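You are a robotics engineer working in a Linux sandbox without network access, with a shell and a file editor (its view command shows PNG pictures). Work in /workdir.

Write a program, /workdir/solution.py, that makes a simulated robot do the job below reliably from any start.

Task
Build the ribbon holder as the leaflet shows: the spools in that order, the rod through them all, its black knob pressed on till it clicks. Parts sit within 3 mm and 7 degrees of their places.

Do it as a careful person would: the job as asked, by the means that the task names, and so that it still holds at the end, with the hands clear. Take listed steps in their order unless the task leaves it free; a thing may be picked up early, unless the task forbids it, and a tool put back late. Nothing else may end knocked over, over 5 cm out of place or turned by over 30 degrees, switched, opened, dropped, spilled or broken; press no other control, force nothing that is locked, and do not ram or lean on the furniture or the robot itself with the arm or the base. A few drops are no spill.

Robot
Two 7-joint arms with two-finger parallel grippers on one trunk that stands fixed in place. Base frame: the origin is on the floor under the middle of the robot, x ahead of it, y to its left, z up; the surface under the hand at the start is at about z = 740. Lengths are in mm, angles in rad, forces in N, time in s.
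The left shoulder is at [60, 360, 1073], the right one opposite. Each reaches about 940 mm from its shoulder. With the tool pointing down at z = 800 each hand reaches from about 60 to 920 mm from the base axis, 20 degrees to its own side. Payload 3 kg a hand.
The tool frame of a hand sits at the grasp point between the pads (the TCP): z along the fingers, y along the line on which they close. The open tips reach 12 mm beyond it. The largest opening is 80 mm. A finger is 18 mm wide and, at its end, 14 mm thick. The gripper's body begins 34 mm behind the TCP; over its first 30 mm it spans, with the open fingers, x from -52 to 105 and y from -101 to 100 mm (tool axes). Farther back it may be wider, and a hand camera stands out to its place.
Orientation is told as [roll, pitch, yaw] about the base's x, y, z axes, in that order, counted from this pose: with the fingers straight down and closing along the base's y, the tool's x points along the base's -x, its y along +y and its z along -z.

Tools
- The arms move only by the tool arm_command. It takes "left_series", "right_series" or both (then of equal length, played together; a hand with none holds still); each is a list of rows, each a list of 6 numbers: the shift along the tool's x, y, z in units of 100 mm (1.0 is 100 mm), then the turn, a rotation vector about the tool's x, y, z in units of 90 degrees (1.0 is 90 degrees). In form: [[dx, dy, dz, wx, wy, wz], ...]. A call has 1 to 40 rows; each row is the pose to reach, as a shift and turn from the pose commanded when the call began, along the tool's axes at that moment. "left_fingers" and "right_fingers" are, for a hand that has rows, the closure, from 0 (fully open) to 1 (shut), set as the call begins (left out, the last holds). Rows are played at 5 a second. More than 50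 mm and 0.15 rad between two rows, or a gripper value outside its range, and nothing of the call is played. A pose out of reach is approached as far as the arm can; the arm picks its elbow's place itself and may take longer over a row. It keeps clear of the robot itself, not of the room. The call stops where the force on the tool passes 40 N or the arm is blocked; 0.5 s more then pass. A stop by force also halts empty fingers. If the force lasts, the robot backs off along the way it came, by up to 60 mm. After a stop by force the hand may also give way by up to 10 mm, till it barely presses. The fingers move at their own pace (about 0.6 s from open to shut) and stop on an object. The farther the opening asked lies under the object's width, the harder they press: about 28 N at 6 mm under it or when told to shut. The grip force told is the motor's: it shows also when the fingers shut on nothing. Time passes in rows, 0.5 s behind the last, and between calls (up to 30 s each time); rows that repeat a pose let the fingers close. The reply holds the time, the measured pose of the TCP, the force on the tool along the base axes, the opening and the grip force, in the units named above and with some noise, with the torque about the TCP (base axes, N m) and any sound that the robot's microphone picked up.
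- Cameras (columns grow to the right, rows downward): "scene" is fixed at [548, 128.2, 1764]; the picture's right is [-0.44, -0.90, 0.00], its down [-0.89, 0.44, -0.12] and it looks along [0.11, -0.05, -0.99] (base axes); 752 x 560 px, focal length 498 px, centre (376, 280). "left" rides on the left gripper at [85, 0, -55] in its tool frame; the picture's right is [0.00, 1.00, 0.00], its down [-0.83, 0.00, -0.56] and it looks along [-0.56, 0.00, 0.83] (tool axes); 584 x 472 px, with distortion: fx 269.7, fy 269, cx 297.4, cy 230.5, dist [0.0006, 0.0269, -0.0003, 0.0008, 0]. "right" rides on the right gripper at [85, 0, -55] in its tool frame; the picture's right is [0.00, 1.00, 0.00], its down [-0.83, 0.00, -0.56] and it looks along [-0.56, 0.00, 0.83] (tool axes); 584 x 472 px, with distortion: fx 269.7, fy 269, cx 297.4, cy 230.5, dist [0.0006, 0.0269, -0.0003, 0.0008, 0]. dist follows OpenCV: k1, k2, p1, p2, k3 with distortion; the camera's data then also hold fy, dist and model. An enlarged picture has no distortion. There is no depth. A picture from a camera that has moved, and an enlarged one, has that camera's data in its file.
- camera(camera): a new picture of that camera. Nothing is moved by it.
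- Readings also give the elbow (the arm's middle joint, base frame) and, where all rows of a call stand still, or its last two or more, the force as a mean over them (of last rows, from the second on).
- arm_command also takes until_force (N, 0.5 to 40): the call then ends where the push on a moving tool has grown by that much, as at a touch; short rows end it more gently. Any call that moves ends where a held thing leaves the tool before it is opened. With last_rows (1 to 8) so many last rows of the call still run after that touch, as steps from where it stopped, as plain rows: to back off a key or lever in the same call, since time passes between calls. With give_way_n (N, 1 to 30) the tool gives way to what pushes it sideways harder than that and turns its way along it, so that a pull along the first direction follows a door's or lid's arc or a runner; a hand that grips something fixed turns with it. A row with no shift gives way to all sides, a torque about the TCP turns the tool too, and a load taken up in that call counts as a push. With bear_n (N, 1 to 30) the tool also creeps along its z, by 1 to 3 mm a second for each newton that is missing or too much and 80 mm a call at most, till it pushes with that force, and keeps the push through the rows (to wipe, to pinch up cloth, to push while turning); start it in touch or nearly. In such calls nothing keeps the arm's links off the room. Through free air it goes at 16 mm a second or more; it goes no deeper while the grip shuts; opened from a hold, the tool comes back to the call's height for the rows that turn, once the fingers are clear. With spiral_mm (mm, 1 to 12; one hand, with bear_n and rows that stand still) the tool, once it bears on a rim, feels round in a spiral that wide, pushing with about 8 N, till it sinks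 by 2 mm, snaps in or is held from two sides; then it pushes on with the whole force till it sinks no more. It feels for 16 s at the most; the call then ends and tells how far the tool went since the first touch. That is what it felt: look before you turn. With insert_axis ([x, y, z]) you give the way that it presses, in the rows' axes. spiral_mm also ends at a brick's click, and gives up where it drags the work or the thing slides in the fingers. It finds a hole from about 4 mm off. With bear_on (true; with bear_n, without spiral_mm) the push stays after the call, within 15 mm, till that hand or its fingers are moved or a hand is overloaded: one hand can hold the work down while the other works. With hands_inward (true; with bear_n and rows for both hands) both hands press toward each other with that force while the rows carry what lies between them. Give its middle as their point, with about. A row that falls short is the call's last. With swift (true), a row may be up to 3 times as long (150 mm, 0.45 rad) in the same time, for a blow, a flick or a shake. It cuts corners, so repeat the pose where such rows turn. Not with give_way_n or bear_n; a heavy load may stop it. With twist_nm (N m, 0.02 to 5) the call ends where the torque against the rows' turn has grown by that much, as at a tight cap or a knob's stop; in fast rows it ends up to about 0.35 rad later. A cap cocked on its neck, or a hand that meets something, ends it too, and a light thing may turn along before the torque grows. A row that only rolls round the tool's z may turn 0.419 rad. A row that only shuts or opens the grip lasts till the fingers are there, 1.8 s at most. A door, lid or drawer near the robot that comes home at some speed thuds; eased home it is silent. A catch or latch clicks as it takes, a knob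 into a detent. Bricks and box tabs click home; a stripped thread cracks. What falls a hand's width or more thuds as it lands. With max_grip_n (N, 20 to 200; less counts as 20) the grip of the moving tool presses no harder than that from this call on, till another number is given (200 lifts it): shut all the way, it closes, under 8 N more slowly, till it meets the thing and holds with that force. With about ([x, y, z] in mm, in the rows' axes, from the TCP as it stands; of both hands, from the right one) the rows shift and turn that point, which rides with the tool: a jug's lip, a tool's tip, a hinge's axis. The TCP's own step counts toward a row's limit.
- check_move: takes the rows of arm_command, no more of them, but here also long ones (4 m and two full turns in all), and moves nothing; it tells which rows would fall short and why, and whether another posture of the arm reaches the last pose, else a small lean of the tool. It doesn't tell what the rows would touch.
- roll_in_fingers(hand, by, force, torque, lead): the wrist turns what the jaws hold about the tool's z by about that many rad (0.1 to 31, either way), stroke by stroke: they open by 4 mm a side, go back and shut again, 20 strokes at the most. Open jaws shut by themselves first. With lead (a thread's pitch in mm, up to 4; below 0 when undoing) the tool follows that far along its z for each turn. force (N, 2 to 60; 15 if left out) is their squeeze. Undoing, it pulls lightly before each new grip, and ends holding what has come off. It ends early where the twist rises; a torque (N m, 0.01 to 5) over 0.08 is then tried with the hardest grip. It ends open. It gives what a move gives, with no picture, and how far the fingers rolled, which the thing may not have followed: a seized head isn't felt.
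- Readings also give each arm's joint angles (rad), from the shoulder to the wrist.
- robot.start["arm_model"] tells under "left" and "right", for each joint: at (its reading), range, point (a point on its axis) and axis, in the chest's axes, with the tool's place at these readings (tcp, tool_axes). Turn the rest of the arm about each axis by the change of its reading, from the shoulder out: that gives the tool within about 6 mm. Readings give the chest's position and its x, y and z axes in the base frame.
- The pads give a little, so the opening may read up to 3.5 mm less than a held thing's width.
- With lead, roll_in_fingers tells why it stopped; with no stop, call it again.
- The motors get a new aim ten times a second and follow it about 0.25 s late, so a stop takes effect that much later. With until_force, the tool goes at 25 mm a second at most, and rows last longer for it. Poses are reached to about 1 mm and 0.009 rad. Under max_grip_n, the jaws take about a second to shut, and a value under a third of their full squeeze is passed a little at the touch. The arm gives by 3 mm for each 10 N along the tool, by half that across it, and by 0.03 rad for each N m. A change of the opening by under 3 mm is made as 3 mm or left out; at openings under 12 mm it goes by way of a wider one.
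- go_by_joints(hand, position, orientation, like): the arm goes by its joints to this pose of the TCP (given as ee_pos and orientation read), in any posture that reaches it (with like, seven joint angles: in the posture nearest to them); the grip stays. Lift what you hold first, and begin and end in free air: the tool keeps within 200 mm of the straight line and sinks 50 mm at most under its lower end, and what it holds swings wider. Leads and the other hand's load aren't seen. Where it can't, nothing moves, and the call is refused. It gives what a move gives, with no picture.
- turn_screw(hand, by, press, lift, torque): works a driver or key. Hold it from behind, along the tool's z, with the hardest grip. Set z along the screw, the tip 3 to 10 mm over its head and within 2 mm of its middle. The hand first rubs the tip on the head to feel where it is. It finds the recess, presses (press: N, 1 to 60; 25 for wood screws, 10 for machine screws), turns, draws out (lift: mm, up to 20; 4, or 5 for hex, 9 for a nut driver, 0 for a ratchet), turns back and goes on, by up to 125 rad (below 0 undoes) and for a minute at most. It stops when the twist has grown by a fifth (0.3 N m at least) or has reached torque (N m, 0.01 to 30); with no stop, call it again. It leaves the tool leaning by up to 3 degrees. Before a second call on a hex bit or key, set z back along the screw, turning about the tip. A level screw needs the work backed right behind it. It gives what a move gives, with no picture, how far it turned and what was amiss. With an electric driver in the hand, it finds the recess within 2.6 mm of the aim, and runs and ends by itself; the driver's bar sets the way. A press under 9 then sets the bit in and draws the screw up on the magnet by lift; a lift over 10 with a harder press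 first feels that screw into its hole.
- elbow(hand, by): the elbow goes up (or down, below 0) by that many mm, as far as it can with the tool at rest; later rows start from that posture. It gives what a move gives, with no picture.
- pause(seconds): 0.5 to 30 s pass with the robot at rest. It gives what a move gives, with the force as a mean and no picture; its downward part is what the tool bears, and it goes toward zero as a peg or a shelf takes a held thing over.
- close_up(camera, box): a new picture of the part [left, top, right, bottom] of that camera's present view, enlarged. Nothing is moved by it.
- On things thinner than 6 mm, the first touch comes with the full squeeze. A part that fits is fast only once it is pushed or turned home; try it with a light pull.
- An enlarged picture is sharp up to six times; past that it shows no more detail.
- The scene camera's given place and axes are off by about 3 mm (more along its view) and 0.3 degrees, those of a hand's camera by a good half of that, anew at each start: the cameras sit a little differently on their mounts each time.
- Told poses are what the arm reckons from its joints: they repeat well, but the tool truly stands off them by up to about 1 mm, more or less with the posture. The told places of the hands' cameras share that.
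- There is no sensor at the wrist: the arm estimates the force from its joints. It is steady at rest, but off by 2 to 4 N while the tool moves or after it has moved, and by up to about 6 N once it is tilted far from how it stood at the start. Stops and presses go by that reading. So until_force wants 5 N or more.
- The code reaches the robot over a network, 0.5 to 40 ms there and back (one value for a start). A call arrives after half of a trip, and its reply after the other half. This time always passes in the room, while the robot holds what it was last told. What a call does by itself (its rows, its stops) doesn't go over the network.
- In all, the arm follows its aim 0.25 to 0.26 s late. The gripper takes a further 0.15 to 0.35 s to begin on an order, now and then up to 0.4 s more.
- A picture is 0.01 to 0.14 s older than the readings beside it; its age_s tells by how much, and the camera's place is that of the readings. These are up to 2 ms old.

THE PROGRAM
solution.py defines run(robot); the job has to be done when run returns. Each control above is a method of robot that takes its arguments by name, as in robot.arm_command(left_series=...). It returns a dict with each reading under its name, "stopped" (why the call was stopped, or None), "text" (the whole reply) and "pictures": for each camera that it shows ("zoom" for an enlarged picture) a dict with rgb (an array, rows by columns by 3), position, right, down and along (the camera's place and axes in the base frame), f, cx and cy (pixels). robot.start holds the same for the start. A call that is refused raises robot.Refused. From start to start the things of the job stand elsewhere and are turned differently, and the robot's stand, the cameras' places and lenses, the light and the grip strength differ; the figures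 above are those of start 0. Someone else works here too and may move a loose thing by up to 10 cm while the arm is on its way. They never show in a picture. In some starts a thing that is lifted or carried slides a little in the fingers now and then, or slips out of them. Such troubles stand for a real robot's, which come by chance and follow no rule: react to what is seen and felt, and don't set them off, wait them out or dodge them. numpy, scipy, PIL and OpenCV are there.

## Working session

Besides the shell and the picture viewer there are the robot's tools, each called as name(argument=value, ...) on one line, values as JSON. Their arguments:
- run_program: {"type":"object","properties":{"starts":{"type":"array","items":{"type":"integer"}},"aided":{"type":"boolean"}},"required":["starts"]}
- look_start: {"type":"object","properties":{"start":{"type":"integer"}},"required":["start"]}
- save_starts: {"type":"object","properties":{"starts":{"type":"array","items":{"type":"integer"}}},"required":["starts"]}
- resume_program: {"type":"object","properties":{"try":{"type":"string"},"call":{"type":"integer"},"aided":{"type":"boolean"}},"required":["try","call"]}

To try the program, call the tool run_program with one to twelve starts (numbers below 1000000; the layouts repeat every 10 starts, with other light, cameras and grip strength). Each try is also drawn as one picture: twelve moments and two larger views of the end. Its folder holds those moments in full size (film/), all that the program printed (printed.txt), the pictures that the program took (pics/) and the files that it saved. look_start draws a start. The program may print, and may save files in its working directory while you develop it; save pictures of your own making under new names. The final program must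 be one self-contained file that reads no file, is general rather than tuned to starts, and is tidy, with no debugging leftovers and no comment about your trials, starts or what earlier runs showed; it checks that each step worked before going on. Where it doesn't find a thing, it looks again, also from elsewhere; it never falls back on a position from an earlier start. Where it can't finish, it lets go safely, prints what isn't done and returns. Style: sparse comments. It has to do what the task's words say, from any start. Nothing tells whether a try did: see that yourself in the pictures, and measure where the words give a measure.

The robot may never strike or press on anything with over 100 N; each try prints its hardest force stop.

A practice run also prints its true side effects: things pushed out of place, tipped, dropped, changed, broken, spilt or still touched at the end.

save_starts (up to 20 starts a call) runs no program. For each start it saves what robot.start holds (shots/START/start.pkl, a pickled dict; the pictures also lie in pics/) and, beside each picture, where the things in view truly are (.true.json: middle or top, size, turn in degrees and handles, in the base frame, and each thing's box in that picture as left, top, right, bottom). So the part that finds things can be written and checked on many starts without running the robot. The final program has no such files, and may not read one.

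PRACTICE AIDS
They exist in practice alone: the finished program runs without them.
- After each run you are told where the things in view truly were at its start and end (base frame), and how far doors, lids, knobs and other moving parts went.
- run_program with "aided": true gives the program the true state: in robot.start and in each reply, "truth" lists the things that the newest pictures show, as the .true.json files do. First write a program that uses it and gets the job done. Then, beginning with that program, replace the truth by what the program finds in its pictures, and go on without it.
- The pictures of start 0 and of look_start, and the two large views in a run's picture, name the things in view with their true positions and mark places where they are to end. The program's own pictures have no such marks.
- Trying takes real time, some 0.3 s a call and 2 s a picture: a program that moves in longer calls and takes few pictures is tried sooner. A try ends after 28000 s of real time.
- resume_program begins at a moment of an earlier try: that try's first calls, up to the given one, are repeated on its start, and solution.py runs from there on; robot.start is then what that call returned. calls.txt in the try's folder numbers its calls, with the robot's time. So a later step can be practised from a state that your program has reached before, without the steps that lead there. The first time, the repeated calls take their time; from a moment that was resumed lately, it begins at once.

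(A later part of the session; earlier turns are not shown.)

View /tmp/a.png

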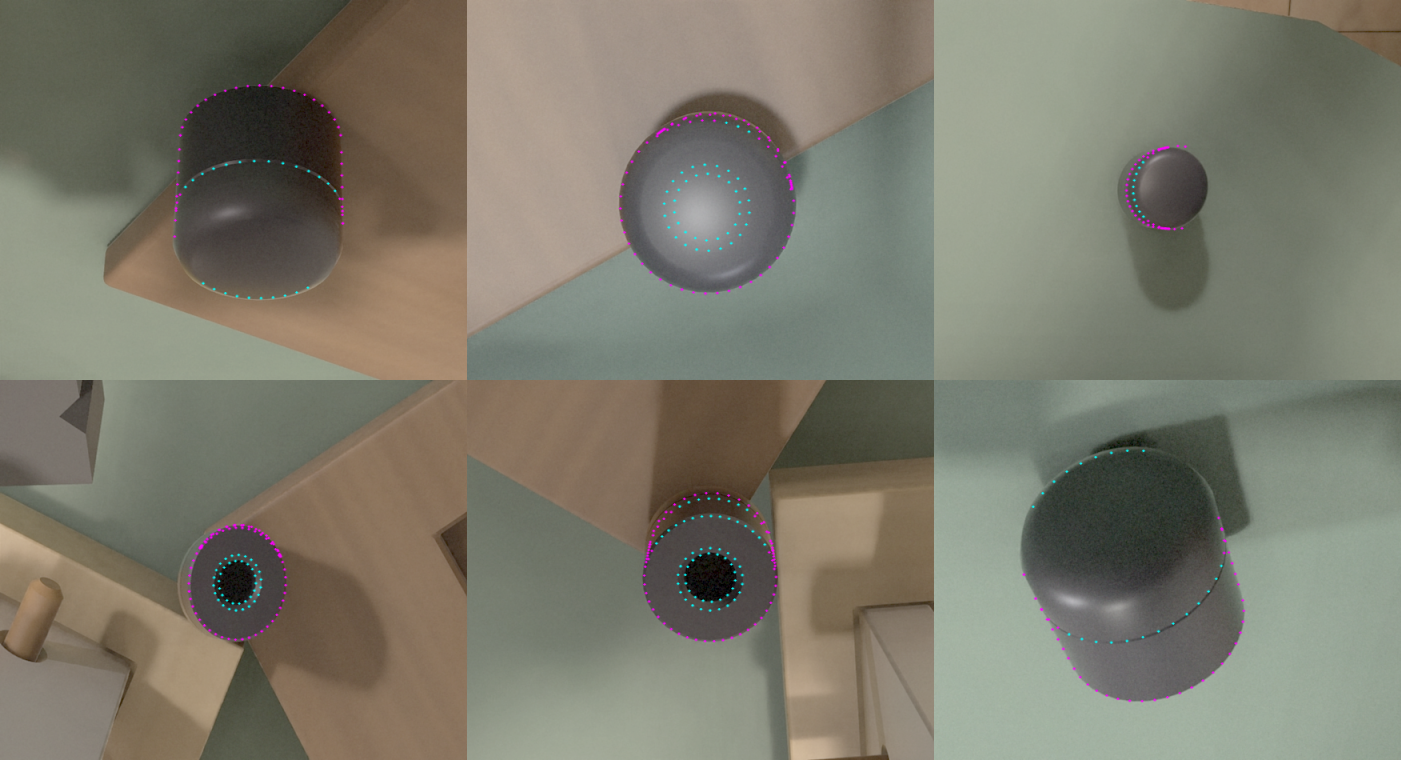

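```bash
cd /workdir; wc -l dev/src/*.py; cat dev/src/10_geometry.py dev/src/20_vision.py
```

```text
  252 dev/src/10_geometry.py
  199 dev/src/20_vision.py
  136 dev/src/25_search.py
  205 dev/src/30_arm.py
  194 dev/src/35_bench.py
  199 dev/src/40_plan.py
  101 dev/src/45_site.py
  245 dev/src/50_handle.py
  259 dev/src/60_job.py
 1790 total
"""Builds the ribbon holder: base, end panels, spools, rod, knob and top rail."""
import cv2
import numpy as np
from scipy import ndimage, optimize
from scipy.spatial.transform import Rotation

TABLE = 740.0
X, Y, Z = np.eye(3)
DOWN = np.diag([-1.0, 1.0, -1.0])


class Trouble(Exception):
    """A step did not work and may be tried anew."""


def attempt(action, *arguments):
    try:
        action(*arguments)
    except Trouble as why:
        print(why)
        return False
    return True


# ---------------------------------------------------------------- poses

def norm(v):
    return np.linalg.norm(v, axis=-1)


def unit(v):
    v = np.asarray(v, float)
    return v / np.maximum(norm(v), 1e-9)[..., None]


def shift(x=0.0, y=0.0, z=0.0):
    T = np.eye(4)
    T[:3, 3] = x, y, z
    return T


def turn(axis, degrees):
    T = np.eye(4)
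    T[:3, :3] = Rotation.from_rotvec(np.radians(degrees) * np.asarray(axis, float)).as_matrix()
    return T


def pose(position, axes):
    T = shift(*position)
    T[:3, :3] = axes[:3, :3]
    return T


def inv(T):
    return np.linalg.inv(T)


def apply(T, points):
    return np.asarray(points, float) @ np.swapaxes(T[..., :3, :3], -1, -2) + (
        T[..., None, :3, 3] if T.ndim > 2 else T[:3, 3])


def rotvec(R):
    return Rotation.from_matrix(R[..., :3, :3]).as_rotvec()


def angle(a, b):
    return np.degrees(np.arccos(np.clip(np.sum(unit(a) * unit(b), -1), -1, 1)))


def heading(v):
    return np.degrees(np.arctan2(v[..., 1], v[..., 0]))


def wrap(degrees):
    return (degrees + 180) % 360 - 180


def between(a, b, t):
    return pose(a[:3, 3] + t * (b[:3, 3] - a[:3, 3]), turn(rotvec(b @ inv(a)), np.degrees(t)) @ a)


def gap(a, b):
    """Distance and angle between two poses."""
    return norm(a[:3, 3] - b[:3, 3]), np.degrees(norm(rotvec(a @ inv(b))))


def tool(yaw=0.0, tilt=0.0):
    """Fingers down, then tilted about the closing line; above 0 the camera's side goes up."""
    return turn(Z, yaw) @ pose((0, 0, 0), DOWN) @ turn(Y, tilt)


def aligned(T, own, to):
    """T turned about its origin the shortest way, so that its direction `own` becomes `to`."""
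    v = T[:3, :3] @ own
    return pose(T[:3, 3], turn(unit(np.cross(v, to)), angle(v, to)) @ T)


# ---------------------------------------------------------------- shapes

class Shape:
    """Boxes and drums (about z), with the edges that a camera sees on them."""

    def __init__(self, *colours):
        self.colours = colours
        self.boxes, self.drums, self.rims, self.sides = [], [], [], []
        self.points, self.tangents = np.zeros((0, 3)), np.zeros((0, 3))

    def line(self, a, b):
        a, b = np.array(a, float), np.array(b, float)
        n = max(2, int(norm(b - a) / 3))
        t = (np.arange(n)[:, None] + 1) / (n + 1)
        self.points = np.vstack([self.points, a + t * (b - a)])
        self.tangents = np.vstack([self.tangents, np.tile(unit(b - a), (n, 1))])
        return self

    def frame(self, x, half_x, half_y, z):
        c = [(x + i * half_x, j * half_y, z) for i, j in ((1, 1), (-1, 1), (-1, -1), (1, -1))]
        for k in range(4):
            self.line(c[k - 1], c[k])
        return self

    def solid(self, lo, hi):
        self.boxes.append((np.array(lo, float), np.array(hi, float)))
        return self

    def box(self, x, half_x, half_y, half_z):
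        self.solid((x - half_x, -half_y, -half_z), (x + half_x, half_y, half_z))
        half_x, half_y, half_z = half_x - BEVEL, half_y - BEVEL, half_z - BEVEL
        for i in (-1, 1):
            self.frame(x, half_x, half_y, i * half_z)
            for j in (-1, 1):
                self.line((x + i * half_x, j * half_y, -half_z), (x + i * half_x, j * half_y, half_z))
        return self

    def mortise(self, x, half_x, half_y, z, chamfer):
        self.frame(x, half_x + chamfer, half_y + chamfer, z)
        return self.frame(x, half_x, half_y, z - np.sign(z) * chamfer)

    def ring(self, x, radius, z):
        a = np.linspace(0, 2 * np.pi, int(3 * radius) + 6, endpoint=False)
        out = np.stack([np.cos(a), np.sin(a), 0 * a], -1)
        self.points = np.vstack([self.points, out * radius + (x, 0, z)])
        self.tangents = np.vstack([self.tangents, np.cross(Z, out)])
        return self

    def drum(self, radius, z0, z1, round0=0.0, round1=0.0):
        self.drums.append((radius, z0 + round0 / 2, z1 - round1 / 2))
        self.sides.append((radius, z0 + round0, z1 - round1))
        for z, fillet, way in ((z0, round0, -1), (z1, round1, 1)):
            if fillet:
                self.drums.append((radius - fillet / 2, z0, z1))
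                self.rims.append((radius - fillet, z - way * fillet, fillet, way))
        return self

    def hulls(self):
        """The corners of each convex piece."""
        a = np.linspace(0, 2 * np.pi, 16, endpoint=False)
        out = [np.array([(x, y, z) for x in (lo[0], hi[0]) for y in (lo[1], hi[1]) for z in (lo[2], hi[2])])
               for lo, hi in self.boxes]
        return out + [np.vstack([np.stack([r * np.cos(a), r * np.sin(a), 0 * a + z], -1) for z in ends])
                      for r, *ends in self.drums]

    def corners(self):
        return np.vstack(self.hulls())

    def hit(self, eye, rays):
        """How far each unit ray runs before it meets the shape."""
        best = np.full(len(rays), np.inf)
        rays = np.where(np.abs(rays) < 1e-9, 1e-9, rays)
        spans = []
        for lo, hi in self.boxes:
            a, b = (lo - eye) / rays, (hi - eye) / rays
            spans.append((np.minimum(a, b).max(1), np.maximum(a, b).min(1)))
        for radius, z0, z1 in self.drums:
            flat = np.sum(rays[:, :2] ** 2, 1)
            middle = -(rays[:, :2] @ eye[..., :2].T if eye.ndim == 1 else np.sum(rays * eye * (X + Y), 1)) / flat
            square = middle ** 2 - (np.sum(eye[..., :2] ** 2, -1) - radius ** 2) / flat
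            half = np.where(square > 0, np.sqrt(np.abs(square)), -1)
            a, b = (z0 - eye[..., 2]) / rays[:, 2], (z1 - eye[..., 2]) / rays[:, 2]
            spans.append((np.maximum(middle - half, np.minimum(a, b)), np.minimum(middle + half, np.maximum(a, b))))
        for enter, leave in spans:
            best = np.where((enter < leave) & (enter > 0), np.minimum(best, enter), best)
        return best

    def contour(self, eye):
        """Edge points seen from `eye`, their normals, and which of them lie on the outline."""
        P = [self.points]
        N = [unit(np.cross(self.tangents, self.points - eye))]
        for radius, z, fillet, way in self.rims:
            a = np.linspace(0, 2 * np.pi, int(3 * radius) + 14, endpoint=False)
            out = np.stack([np.cos(a), np.sin(a), 0 * a], -1)
            p = out * radius + z * Z
            n = unit(np.cross(np.cross(Z, out), p - eye))
            n *= np.sign(np.sum(n * out, 1) + 1e-9)[:, None]
            keep = (n[:, 2] * way > 0) | (fillet < 1)
            P.append((p + fillet * np.where((n[:, 2] * way > 0)[:, None], n, (out + way * Z) * 0.7))[keep])
            N.append(n[keep])
        for radius, z0, z1 in self.sides:
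            if norm(eye[:2]) > radius:
                z = np.linspace(z0, z1, int((z1 - z0) / 2.5) + 3)[1:-1, None]
                for s in (-1, 1):
                    a = np.arctan2(eye[1], eye[0]) + s * np.arccos(radius / norm(eye[:2]))
                    out = np.array([np.cos(a), np.sin(a), 0])
                    P.append(out * radius + z * Z)
                    N.append(np.tile(out, (len(z), 1)))
        P, N = np.vstack(P), np.vstack(N)
        seen = self.hit(eye, unit(P - eye)) > norm(P - eye) - 2.5
        P, N = P[seen], N[seen]
        ahead, behind = (np.isinf(self.hit(eye, unit(P + s * N - eye))) for s in (1.0, -1.0))
        return P, np.where((behind & ~ahead)[:, None], -N, N), ahead ^ behind


BEVEL = 0.1
PITCH, SLOT, AXIS = 29.0, 83.5, 27.0
SPOOL_COLOURS = ("red", "yellow", "green", "blue", "pink")


def make_shapes():
    base = Shape("wood", "yellow").box(0, 104, 46, 11).line((-100, -32, 11), (100, -32, 11))
    for k in range(-2, 3):
        base.mortise(k * PITCH, 11.5, 18, 11, 1.2)
    panel = Shape("white").box(-7, 39, 24, 6).box(39, 7, 10.2, 6)
    rail = Shape("wood").box(0, 100, 17, 6)
    for s in (-1, 1):
        base.mortise(s * SLOT, 6.1, 24.1, 11, 1.1)
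        panel.ring(-18, 5.9, 6 * s).ring(-18, 4.4, 4.5 * s)
        for side in (-6, 6):
            rail.mortise(s * SLOT, 6.4, 10.4, side, 1.5)
    shapes = {"base": base, "panel": panel, "rail": rail,
              "rod": Shape("rod").drum(11, -9, 9, 4.0, 0.6).drum(4, 9, 202, 0, 1.5),
              "knob": Shape("black").drum(11, -10, 10, 0.6, 4.2).ring(0, 11, 2).ring(0, 5.4, -10).ring(0, 4.2, -9),
              "parts board": Shape("board").box(0, 140, 110, 4), "reel board": Shape("board").box(0, 90, 90, 7.5)}
    for colour in SPOOL_COLOURS:
        spool = Shape(colour).drum(25, -11, -9.4, 0.5, 0.5).drum(25, 9.4, 11, 0.5, 0.5).drum(24, -9.4, 9.4)
        for s in (-11, 11):
            spool.ring(0, 13.5, s).ring(0, 8.2, s)
        shapes[colour] = spool
    return shapes


SHAPES = make_shapes()


def hand_shape(opening):
    hand = Shape().solid((-21, -102, -112), (21, 102, -34)).solid((-53, -17, -82), (-27, 17, -44))
    hand.drums.append((48, -290, -110))
    for s in (-1, 1):
        for x, y0, y1, z0, z1 in ((10, -0.7, 16, -7, 13), (11, 7, 22, -15, -5), (12, 10, 27, -34, -14)):
            y = sorted((s * (opening / 2 + y0), s * (opening / 2 + y1)))
            hand.solid((-x, y[0], z0), (x, y[1], z1))
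    return hand


# ---------------------------------------------------------------- seeing

# log(red / green) and log(blue / green) from white, and log(green) from the table's
COLOURS = {"table": (-0.19, -0.13, 0.0), "wood": (0.15, -0.30, 0.33), "board": (0.25, -0.24, -0.23),
           "rod": (0.30, -0.42, -0.1), "white": (0.0, 0.0, 0.58), "black": (0.0, 0.03, -0.8),
           "red": (1.15, 0.0, -0.8), "yellow": (0.19, -1.2, 0.3), "green": (-0.68, -0.64, 0.0),
           "blue": (-0.5, 0.64, -0.35), "pink": (0.63, 0.32, -0.1)}


def log_colour(rgb):
    L = np.log(np.asarray(rgb, np.float32) + 4)
    return np.stack([L[..., 0] - L[..., 1], L[..., 2] - L[..., 1], L[..., 1]], -1)


def white_of(rgb):
    """A camera's colour cast and brightness, from the green table in its picture."""
    F = log_colour(cv2.GaussianBlur(rgb, (0, 0), 1.5)).reshape(-1, 3)
    green = (np.abs(F[:, 0] + F[:, 1] + 0.36) < 0.15) & (np.abs(F[:, 0] - F[:, 1]) < 0.5) & (F[:, 2] > 3.7)
    if green.mean() < 0.01:
        raise Trouble("the table is not in view")
    return np.median(F[green], 0) - np.float32(COLOURS["table"])


def misfit(F, name, by_brightness=False):
    """Squared distance of colours from a named one, in spreads."""
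    a, b, light = COLOURS[name]
    size = np.hypot(a, b)
    along = np.array([a, b]) / size if size > 0.1 else np.array([1.0, 0.0])
    da, db = F[..., 0] - a, F[..., 1] - b
    far = ((da * along[0] + db * along[1]) / (0.06 + 0.27 * size)) ** 2
    far += ((db * along[0] - da * along[1]) / (0.06 + 0.12 * size)) ** 2
    dl = F[..., 2] - light
    if name == "black":
        return far * 0.4 + (np.maximum(dl, 0) / 0.35) ** 2
    if by_brightness:
        if name in ("table", "board"):
            dl = np.maximum(dl, dl / 2.5)
        return far + (dl / (0.2 + 0.4 * max(size - 0.4, 0) ** 0.5)) ** 2
    return far + (np.minimum(dl + 1.0, 0) / 0.3) ** 2 * (name == "white")


class View:
    """A picture with its camera's pose and the robot's parts that may hide things in it."""

    def __init__(self, picture, T, white, blockers=()):
        self.rgb = picture["rgb"].astype(np.float32)
        self.f, self.fy = picture["f"], picture.get("fy", picture["f"])
        self.cx, self.cy, self.dist = picture["cx"], picture["cy"], picture.get("dist")
        self.T, self.white, self.blockers = T, white, list(blockers)
        self.blurred, self.classes = {}, None

    @property
    def eye(self):
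        return self.T[:3, 3]

    def project(self, points):
        d = (points - self.eye) @ self.T[:3, :3]
        depth = np.maximum(d[..., 2], 1e-3)
        x, y = np.clip(d[..., 0] / depth, -9, 9), np.clip(d[..., 1] / depth, -9, 9)
        if self.dist is not None:
            k1, k2, p1, p2, k3 = self.dist
            r = np.minimum(x * x + y * y, 3)
            g = 1 + k1 * r + k2 * r * r + k3 * r ** 3
            x, y = x * g + 2 * p1 * x * y + p2 * (r + 2 * x * x), y * g + p1 * (r + 2 * y * y) + 2 * p2 * x * y
        return np.stack([self.cx - 0.5 + self.f * x, self.cy - 0.5 + self.fy * y], -1).astype(np.float32)

    def sees(self, points, others=(), margin=3):
        uv = self.project(points)
        ok = np.all((uv > margin) & (uv < np.array(self.rgb.shape[1::-1]) - 1 - margin), -1)
        for shape, T in self.blockers + list(others):
            local = apply(inv(T), np.vstack([self.eye, points]))
            ok &= shape.hit(local[0], unit(local[1:] - local[0])) > norm(points - self.eye) - 2.5
        return ok

    def sample(self, points, image=None):
        uv = self.project(points)
        return cv2.remap(self.rgb if image is None else image, uv[..., 0], uv[..., 1], cv2.INTER_LINEAR,
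                         borderMode=cv2.BORDER_REPLICATE)

    def smooth(self, pixels):
        key = round(2 * np.log2(max(pixels, 0.7)))
        if key not in self.blurred:
            self.blurred[key] = cv2.GaussianBlur(self.rgb, (0, 0), 2 ** (key / 2))
        return self.blurred[key]

    def colour(self, rgb):
        return log_colour(rgb) - self.white

    def chance(self, *names):
        """For each pixel, how likely it shows one of these colours."""
        if self.classes is None:
            F = self.colour(self.smooth(0.7))
            odds = {name: np.exp(-0.5 * misfit(F, name, True)) for name in COLOURS}
            total = sum(odds.values()) + 0.003
            self.classes = {name: (p / total).astype(np.float32) for name, p in odds.items()}
        return sum(self.classes[name] for name in names)

    def edges(self, shape, T, span, others):
        """For each contour point: the offsets of the strongest picture edges near it, and their weights."""
        P, N, outer = shape.contour(apply(inv(T), self.eye))
        P, N = apply(T, P), N @ T[:3, :3].T
        keep = self.sees(P, others) & self.sees(P + N, others) & self.sees(P - N, others)
        P, N, outer = P[keep], N[keep], outer[keep]
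        if not len(P):
            return P, N, np.zeros((0, 4)), np.zeros((0, 4)), outer, np.zeros(0)
        pixel = float(np.median((P - self.eye) @ self.T[:3, 2])) / self.f
        step = max(0.6 * pixel, span / 24, 0.15)
        side = int(np.ceil(max(3.0 * pixel, 2.5 * step, 0.6) / step))
        count = int(span / step) + side + 2
        s = np.arange(-count, count + 1) * step
        along = unit(np.cross(N, P - self.eye))
        image = self.smooth(step / pixel)
        rgb = sum(self.sample(P[:, None] + N[:, None] * s[:, None] + k * along[:, None], image)
                  for k in (-0.9, -0.45, 0, 0.45, 0.9)) / 5
        slope = norm(rgb[:, 2:] - rgb[:, :-2])
        level = ndimage.uniform_filter1d(norm(rgb), 2 * side + 1, axis=1)[:, 1:-1] + 25
        inner = slice(side, slope.shape[1] - side)
        g, before, after = (np.roll(slope, k, 1)[:, inner] for k in (0, 1, -1))
        offset = s[1:-1][inner] + step * np.clip(0.5 * (before - after) / np.minimum(before + after - 2 * g, -1e-6), -1, 1)
        contrast = (norm(rgb[:, 2 * side:] - rgb[:, :-2 * side])[:, 1:-1] + g * side) / 2 / level[:, inner]
        F = self.colour(rgb)
        own = np.max([np.exp(-0.5 * misfit(F, name) / 2) for name in shape.colours], 0)[:, 1:-1]
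        inside, outside = own[:, :-2 * side], own[:, 2 * side:]
        gate = np.where(outer[:, None], (0.1 + 0.9 * inside) * (1 - 0.5 * outside),
                        0.1 + 0.9 * np.maximum(inside, outside))
        weight = ((g >= before) & (g > after)) * gate * contrast ** 2 / (contrast ** 2 + 0.1 ** 2)
        top = np.argsort(-weight, 1)[:, :4]
        return (P, N, np.take_along_axis(offset, top, 1), np.take_along_axis(weight, top, 1), outer,
                np.full(len(P), pixel))


def fit(pieces, prior, views, spread, others=(), reach=8.0, axes=np.eye(3), start=None):
    """The pose at which the pieces' edges lie on the pictures' edges, and the share of them that does.

    `spread` is the doubt of `prior`: three shifts (mm) and three turns (degrees) along `axes`.
    """
    both = np.kron(np.eye(2), axes)
    stiffness = both @ np.diag(1 / np.r_[spread[:3], np.radians(spread[3:])] ** 2) @ both.T
    T = prior if start is None else start
    stages = [(s, s / 3) for s in (16, 11, 8, 5.5, 4, 2.7) if s <= reach] + [(2, 0.6), (1.6, 0.4), (1.6, 0.3)]
    for span, blur in stages:
        found = []
        for view in views:
            for k, (shape, local) in enumerate(pieces):
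                rest = [(s, T @ m) for j, (s, m) in enumerate(pieces) if j != k]
                found.append(view.edges(shape, T @ local, span, list(others) + rest))
        P, N, offset, weight, outer, pixel = (np.concatenate(v) for v in zip(*found))
        if len(P) < 8:
            return prior, 0.0
        J = np.hstack([N, np.cross(P - T[:3, 3], N)])
        away = np.r_[T[:3, 3] - prior[:3, 3], rotvec(T @ inv(prior))]
        x = np.zeros(6)
        for width in blur * np.array([1.3, 1.15, 1, 1, 0.85, 0.85, 0.7, 0.7]):
            width = np.hypot(width, 0.4 * pixel)
            pull = weight * np.exp(-0.5 * ((offset - (J @ x)[:, None]) / width[:, None]) ** 2)
            total = pull.sum(1)
            trust = total / (total + 0.15) / (width + 0.5) ** 2
            target = (pull * offset).sum(1) / (total + 1e-9)
            x = np.linalg.solve(J.T @ (J * trust[:, None]) + stiffness, J.T @ (trust * target) - stiffness @ away)
        T = pose(T[:3, 3] + x[:3], turn(x[3:], np.degrees(1)) @ T)
    near = np.abs(offset - (J @ x)[:, None]) < 0.45 + 0.7 * pixel[:, None]
    matched = np.clip((weight * near).max(1) / 0.25, 0, 1)
    share = np.where(outer, 1.0, 0.4)
    return T, float(matched @ share / (share.sum() + 3))


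def crispness(view, shape, T, others):
    """How sharply a picture shows a shape's edges just where they should be."""
    _, _, offset, weight, _, pixel = view.edges(shape, T, 1.0, others)
    close = np.exp(-0.5 * (offset / (0.12 + 0.4 * pixel[:, None])) ** 2)
    return float((weight * close).max(1, initial=0).sum() / (len(weight) + 10))


def alone(shape):
    return [(shape, np.eye(4))]


def camera_pose(picture):
    axes = np.column_stack([picture["right"], picture["down"], picture["along"]])
    return pose(picture["position"], Rotation.from_matrix(axes).as_matrix())


MOUNT = pose((85, 0, -55), turn(Y, -34.2) @ turn(Z, 90))


def true_mount(picture, white, opening):
    """Where a hand's camera really sits, from the seams between its pads and fingers."""
    seams = Shape("black")
    for s in (-1, 1):
        for dz in (0.0, 1.0, 2.0):
            seams.line((9, s * (opening / 2 + 9.1), dz - 5), (9, s * (opening / 2 + 9.1), dz + 7))
            seams.line((dz - 8, s * (opening / 2 + 7.6), -5.5), (dz + 7, s * (opening / 2 + 7.6), -5.5))
    view = View(picture, MOUNT, white)
    spread = np.array([2, 2, 2, 0.15, 0.15, 0.15])
    T, share = max((fit(alone(seams), np.eye(4), [view], spread, reach=4, start=shift(0, y, z))
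                    for y in (-2, 0, 2) for z in (-3, 0, 3)), key=lambda f: f[1])
    return inv(T) @ MOUNT, share
```

```bash
cd /workdir; cat dev/src/25_search.py dev/src/30_arm.py
```

```text
# ---------------------------------------------------------------- the table from above

CELL = 2.0
PLANE = np.stack(np.meshgrid(np.arange(400, 1240, CELL), np.arange(-880, 800, CELL), [TABLE + 10], indexing="ij"),
                 -1)[:, :, 0]
LYING = turn(Y, -90)
# how a part can rest, and the headings to try for that
RESTS = {"base": [(shift(), range(0, 180, 4))],
         "parts board": [(shift(), range(0, 180, 4))],
         "reel board": [(shift(), range(0, 90, 5))],
         "panel": [(shift(), range(0, 360, 10)), (turn(X, 90), range(0, 360, 10)), (LYING, range(0, 180, 15))],
         "rail": [(shift(), range(0, 180, 4)), (turn(X, 90), range(0, 180, 3))],
         "rod": [(LYING, range(0, 360, 2))],
         "knob": [(shift(), [0]), (LYING, range(0, 360, 30)), (turn(X, 180), [0])],
         **{colour: [(LYING, range(0, 180, 12)), (shift(), [0])] for colour in SPOOL_COLOURS}}


def cells(points):
    index = np.rint((points[..., :2] - PLANE[0, 0, :2]) / CELL).astype(int)
    return np.clip(index[..., 0], 0, PLANE.shape[0] - 1), np.clip(index[..., 1], 0, PLANE.shape[1] - 1)


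def disc(radius):
    return cv2.getStructuringElement(cv2.MORPH_ELLIPSE, (2 * int(radius / CELL) + 1,) * 2)


def raised(heights, things):
    """The height map with these (shape, pose) pairs on it."""
    heights = heights.copy()
    for shape, T in things:
        i, j = cells(apply(T, shape.corners()))
        area = np.s_[max(i.min() - 1, 0):i.max() + 2, max(j.min() - 1, 0):j.max() + 2]
        eyes = PLANE[area].reshape(-1, 3) + 500 * Z
        drop = shape.hit(apply(inv(T), eyes), np.tile(-T[2, :3], (len(eyes), 1)))
        heights[area] = np.maximum(heights[area], (eyes[:, 2] - drop).reshape(heights[area].shape))
    return heights


def underside(shape, T):
    """Points on the lower face of a shape."""
    corners = apply(T, shape.corners())
    lo, hi = corners.min(0), corners.max(0)
    eyes = np.stack(np.meshgrid(np.arange(lo[0], hi[0], 3.0), np.arange(lo[1], hi[1], 3.0), [lo[2] - 5]), -1)
    eyes = eyes.reshape(-1, 3)
    rise = shape.hit(apply(inv(T), eyes), np.tile(T[2, :3], (len(eyes), 1)))
    return np.vstack([corners, eyes[np.isfinite(rise)] + rise[np.isfinite(rise), None] * Z])


def rested(shape, T, heights, lean=0.25):
    """The pose in which a shape comes to rest from T on these heights."""
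    P = underside(shape, T)
    middle = apply(T, shape.corners()).mean(0)
    rise = np.column_stack([np.ones(len(P)), P[:, 1] - middle[1], middle[0] - P[:, 0]])
    dz, ax, ay = optimize.linprog([1, 0, 0], -rise, P[:, 2] - heights[cells(P)],
                                  bounds=[(None, None), (-lean, lean), (-lean, lean)]).x
    return shift(*middle + dz * Z) @ turn((ax, ay, 0), np.degrees(1)) @ shift(*-middle) @ T


def silhouette(shape, T, eye, corner=PLANE[0, 0], size=PLANE.shape[:2]):
    """The cells of the plane that a shape covers for this eye."""
    mask = np.zeros(size, np.uint8)
    for hull in shape.hulls():
        P = apply(T, hull)
        P = eye + (P - eye) * ((corner[2] - eye[2]) / np.minimum(P[:, 2:] - eye[2], -1))
        outline = cv2.convexHull(np.rint((P - corner)[:, 1::-1] / CELL * 16).astype(np.int32))
        cv2.fillConvexPoly(mask, outline, 1, shift=4)
    return mask


def seen_cells(view):
    coarse = PLANE[2::4, 2::4]
    return view.sees(coarse.reshape(-1, 3)).reshape(coarse.shape[:2]).repeat(4, 0).repeat(4, 1)


def guesses(view, kind, heights, allowed):
    """Rough poses of a part, from where its colour fills its outline and stays out of the rim round it."""
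    shape = SHAPES[kind]
    evidence = np.clip((view.sample(PLANE, view.chance(*shape.colours)) - 0.3) / 0.3, 0, 1) * allowed
    middle = (shape.corners().min(0) + shape.corners().max(0)) / 2
    half = int(norm(shape.corners() - middle).max() / CELL) + 8
    least = 0.25 * min(silhouette(shape, shift(800, 0, TABLE) @ rest, np.array([800, 0, 2000])).sum()
                       for rest, _ in RESTS[kind])
    blobs = ndimage.label(cv2.dilate((evidence > 0.5).astype(np.uint8), disc(4)))[0]
    padded = np.pad(evidence, 2 * half)
    found = []
    for k, area in enumerate(ndimage.find_objects(blobs)):
        if evidence[area][blobs[area] == k + 1].sum() < least:
            continue
        centre = PLANE[area].mean((0, 1))
        crop = padded[area[0].start + half:area[0].stop + 3 * half, area[1].start + half:area[1].stop + 3 * half]
        for rest, headings in RESTS[kind]:
            for yaw in headings:
                T = shift(*centre) @ turn(Z, yaw) @ rest @ shift(*-middle)
                T[2, 3] += min(np.median(heights[area]), TABLE + 22) - apply(T, shape.corners())[:, 2].min()
                mask = silhouette(shape, T, view.eye, centre - half * CELL * (X + Y), (2 * half + 1,) * 2)
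                rim = cv2.dilate(mask, disc(6)) - mask
                pattern = (mask / mask.sum() - 1.2 * rim / rim.sum()).astype(np.float32)
                score = cv2.matchTemplate(crop, pattern, cv2.TM_CCORR)
                at = np.unravel_index(score.argmax(), score.shape)
                found.append((score.max(), shift(*PLANE[area][at] - centre) @ T))
    best = []
    for score, T in sorted(found, key=lambda f: -f[0]):
        if score > 0.2 and len(best) < 6 and not any(gap(T, U)[0] < 15 and gap(T, U)[1] < 25 for _, U in best):
            best.append((score, T))
    return best


def morph(mask, operation, radius):
    return cv2.morphologyEx(mask.astype(np.uint8), operation, disc(radius)) > 0


def large(mask, area):
    blobs, count = ndimage.label(mask)
    return (ndimage.sum(mask, blobs, range(count + 1)) * CELL ** 2 > area)[blobs]


def read_table(view):
    """The cells of the table's top, those that are in sight, and the heights of other people's things."""
    seen = seen_cells(view)
    F = view.colour(view.sample(PLANE, view.smooth(1.0)))
    bare = morph((misfit(F, "table") < 1.4) & seen, cv2.MORPH_OPEN, 4)
    top = np.zeros_like(bare)
    top[ndimage.find_objects(large(morph(bare, cv2.MORPH_OPEN, 12), 30000).astype(int))[0]] = True
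    wooden = view.sample(PLANE, view.chance("wood", "board", "rod")) > 0.5
    other = morph(top & seen & ~bare & ~wooden, cv2.MORPH_OPEN, 4)
    core = morph(large(morph(ndimage.binary_fill_holes(other), cv2.MORPH_OPEN, 34), 9000), cv2.MORPH_CLOSE, 30) & ~bare
    clutter = ndimage.binary_dilation(core, iterations=22, mask=core | other)
    white = view.sample(PLANE, view.chance("white"))
    heights = np.full(top.shape, TABLE, np.float32)
    blobs, count = ndimage.label(clutter)
    for blob in (blobs == k + 1 for k in range(count)):
        heap = np.minimum(20 + CELL * ndimage.distance_transform_edt(blob), 60)
        heights[blob] += 300 if white[blob].mean() > 0.25 else heap[blob]
    return top, seen, heights


# ---------------------------------------------------------------- the robot

UPPER_ARM, FOREARM, ELBOW_SET, WRIST_SET, HAND = 316.0, 384.0, 82.5, 88.0, 207.0


def spin(axis, radians):
    return Rotation.from_rotvec(np.multiply.outer(radians, axis)).as_matrix()


class Arm:
    def __init__(self, rig, side):
        self.rig, self.side = rig, side
        self.outward = 1 if side == "left" else -1
        model = rig.reply["arm_model"][side]
        self.signs = np.where(np.arange(7) % 2, 1, -self.outward)
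        self.limits = np.sort(np.array(model["range"]) * self.signs[:, None], 1)
        self.shoulder = np.array(rig.reply["chest position"]) + model["point"][0]
        self.home = shift(390, 430 * self.outward, 1000) @ tool()
        self.mount, self.white = MOUNT, None
        self.load = None

    def read(self, name):
        return np.array(self.rig.reply[f"{self.side}_{name}"], float)

    @property
    def T(self):
        return pose(self.read("ee_pos"), Rotation.from_euler("xyz", self.read("orientation")).as_matrix() @ DOWN)

    @property
    def joints(self):
        return self.read("joint angles") * self.signs

    @property
    def opening(self):
        return float(self.read("gripper_width"))

    def blockers(self):
        """The hand and the links, as far as they hide things from cameras."""
        T, q = self.T, self.joints[6]
        wrist = apply(T, (WRIST_SET * np.cos(q), -WRIST_SET * np.sin(q), -HAND))
        out = [(hand_shape(self.opening), T)]
        for a, b in ((self.shoulder, self.read("elbow")), (self.read("elbow"), wrist)):
            link = Shape()
            link.drums.append((75, -60, norm(b - a) + 50))
            out.append((link, aligned(shift(*a), Z, b - a)))
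        return out

    def postures(self, poses):
        """For each tool pose: the most comfortable joint angles and their cost (inf: out of reach)."""
        lo, hi = self.limits.T.copy()
        lo[5] = 0.0
        q7 = np.arange(lo[6] + 0.12, hi[6] - 0.1, 0.035)
        x, y, z, p = (poses[:, :3, k] for k in range(4))
        x6 = x[:, None] * np.cos(q7)[:, None] - y[:, None] * np.sin(q7)[:, None]
        y6 = np.cross(z[:, None], x6)
        d = (p - HAND * z - self.shoulder)[:, None] + WRIST_SET * x6
        a, b = np.hypot(UPPER_ARM, ELBOW_SET), np.hypot(FOREARM, ELBOW_SET)
        q4 = np.arctan(ELBOW_SET / UPPER_ARM) + np.arctan(ELBOW_SET / FOREARM) + np.arccos(
            np.clip((norm(d) ** 2 - a * a - b * b) / (2 * a * b), -1, 1))
        ex = ELBOW_SET * (np.cos(q4) - 1) - UPPER_ARM * np.sin(q4)
        sin5 = -np.sum(d * y6, -1) / ex
        i, j = np.nonzero((norm(d) < a + b - 4) & (np.abs(sin5) < 1))
        cost, joints = np.full(len(poses), np.inf), np.zeros((len(poses), 7))
        if not len(i):
            return cost, joints
        q5 = np.arcsin(sin5[i, j])
        q5, i, j = np.r_[q5, np.sign(q5) * np.pi - q5], np.r_[i, i], np.r_[j, j]
        d, x6, y6, z, q4, ex = d[i, j], x6[i, j], y6[i, j], z[i], q4[i, j], ex[i, j]
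        ez = ELBOW_SET * np.sin(q4) + UPPER_ARM * np.cos(q4) + FOREARM
        q6 = (np.arctan2(ex * np.cos(q5), ez) - np.arctan2(np.sum(d * x6, -1), np.sum(d * z, -1))) % (2 * np.pi)
        R = np.stack([x6, y6, z], -1) @ spin(Y, -q6) @ spin(Z, -q5) @ spin(Y, -q4)
        way = np.sign(-R[:, 2, 0] + 1e-9)
        q = np.stack([np.arctan2(way * R[:, 1, 2], way * R[:, 0, 2]), way * np.arccos(np.clip(R[:, 2, 2], -1, 1)),
                      np.arctan2(way * R[:, 2, 1], -way * R[:, 2, 0]), q4, q5, q6, q7[j]], -1)
        level = unit(np.cross(Z, d))
        swing = -self.outward * np.degrees(np.arctan2(np.sum(R[:, :, 1] * np.cross(unit(d), level), -1),
                                                      np.sum(R[:, :, 1] * level, -1)))
        room = np.minimum(q - lo, hi - q)
        each = (np.sum((np.maximum(0.5 - room, 0) / 0.25) ** 2, -1) + ((swing - 5) / 35) ** 2
                + (np.maximum(norm(d) - 680, 0) / 22) ** 2 + (q5 / 2.5) ** 2)
        each[(room.min(-1) < 0.1) | (swing < -50) | (swing > 65)] = np.inf
        order = np.argsort(-each)
        cost[i[order]], joints[i[order]] = each[order], q[order]
        return cost, joints

    def rows(self, path):
        local = inv(self.T) @ np.array(path)
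        turns, last = rotvec(local), np.zeros(3)
        for k, v in enumerate(turns):
            last = turns[k] = min((v + n * 2 * np.pi * unit(v) for n in (0, -1, 1)), key=lambda w: norm(w - last))
        return np.hstack([local[:, :3, 3] / 100, turns / (np.pi / 2)]).tolist()

    def reaches(self, path):
        try:
            reply = self.rig.robot.check_move(**{f"{self.side}_series": self.rows(path)})
        except self.rig.robot.Refused:
            return False
        return not any("fall short" in key for key in reply)

    def command(self, path, opening=None, **options):
        options[f"{self.side}_series"] = self.rows(path)
        if opening is not None:
            options[f"{self.side}_fingers"] = float(np.clip(1 - opening / 80, 0, 1))
        return self.rig.call("arm_command", **options)

    def steps(self, waypoints, pace):
        path, last = [], self.T
        for T in waypoints:
            distance, turned = gap(last, T)
            n = int(max(1, np.ceil(distance / pace), np.ceil(turned / 7.5)))
            path += [between(last, T, (k + 1) / n) for k in range(n)]
            last = T
        return path

    def move(self, *waypoints, opening=None, pace=35.0):
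        """Through free air; any stop or shortfall is trouble."""
        path = self.steps(waypoints, pace)
        while path:
            count = len(path) if len(path) <= 40 else 30
            turned = np.cumsum([gap(a, b)[1] for a, b in zip([self.T] + path, path[:count])])
            count = int(np.sum(turned < 165))
            end, reply = path[count - 1], self.command(path[:count], opening)
            if not reply["stopped"] and 3 < gap(self.T, end)[0] < 25:
                reply = self.command(self.steps([end], pace))
            if reply["stopped"] or gap(self.T, end)[0] > 8:
                raise Trouble(f"the {self.side} arm stopped on its way: {reply['stopped'] or 'out of reach'}")
            path, opening = path[count:], None

    def settle(self, T):
        """Moves to T, and takes out what the arm leaves over."""
        for _ in range(3):
            distance, turned = gap(self.T, T)
            if distance < 0.3 and turned < 0.15:
                break
            self.move(T, pace=20)

    def feel(self, T, force=8.0, pace=5.0):
        """Goes straight toward T until it meets something, and eases off there."""
        way = unit((T - self.T)[:3, 3])
        reply = self.command(self.steps([T], max(pace, gap(self.T, T)[0] / 39)), until_force=force)
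        if not reply["stopped"] and (T - self.T)[:3, 3] @ way > 2.5:
            self.command([self.T @ inv(T) @ self.T])
        return reply

    def bear(self, path, way, force, **options):
        """Follows a path while it presses along `way`."""
        return self.command(path, bear_n=force, insert_axis=(way @ self.T[:3, :3]).tolist(), **options)

    def worm(self, way, force, width=3.0):
        """Presses the held part along `way`, feeling round for its seat."""
        return self.bear([self.T] * 5, way, force, spiral_mm=width)

    def grip(self, opening):
        if self.command([self.T], opening)["stopped"]:
            self.command([self.T], opening)

    def swing(self, T, joints):
        angles = Rotation.from_matrix(T[:3, :3] @ DOWN).as_euler("xyz")
        reply = self.rig.call("go_by_joints", hand=self.side, position=T[:3, 3].tolist(),
                              orientation=angles.tolist(), like=(joints * self.signs).tolist())
        if reply["stopped"]:
            raise Trouble(f"the {self.side} arm stopped on its way: {reply['stopped']}")


class Rig:
    """The two arms and the three cameras."""

    def __init__(self, robot):
        self.robot, self.reply, self.sounds = robot, dict(robot.start), ""
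        self.left, self.right = self.arms = [Arm(self, "left"), Arm(self, "right")]
        self.lenses = dict(robot.start["pictures"])
        self.scene_T, self.scene_white = camera_pose(self.lenses["scene"]), None

    def call(self, name, **arguments):
        try:
            reply = getattr(self.robot, name)(**arguments)
        except self.robot.Refused as why:
            raise Trouble(f"{name} was refused: {why}")
        self.reply.update(reply)
        self.sounds += str(reply.get("heard", ""))
        return reply

    def squeeze(self, force):
        """Both hands press toward each other."""
        still = [[0.0] * 6] * 12
        self.call("arm_command", left_series=still, right_series=still, bear_n=force, hands_inward=True)

    def other(self, arm):
        return self.left if arm is self.right else self.right

    def view(self, arm=None, points=None):
        """A picture from an arm's camera, or the scene's; enlarged on `points` if given."""
        camera = arm.side if arm else "scene"
        T, white = (arm.T @ arm.mount, arm.white) if arm else (self.scene_T, self.scene_white)
        blockers = self.left.blockers() + self.right.blockers()
        if points is None:
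            return View(self.call("camera", camera=camera)["pictures"][camera], T, white, blockers)
        size = np.array(self.lenses[camera]["rgb"].shape[1::-1])
        uv = np.clip(View(self.lenses[camera], T, white).project(points), 0, size)
        half = size / 2 * np.clip(np.max(np.ptp(uv, axis=0) / size), 1 / 6, 1)
        middle = np.clip((uv.min(0) + uv.max(0)) / 2, half, size - half)
        box = np.round(np.r_[middle - half, middle + half]).astype(int).tolist()
        return View(self.call("close_up", camera=camera, box=box)["pictures"]["zoom"], T, white, blockers)
```

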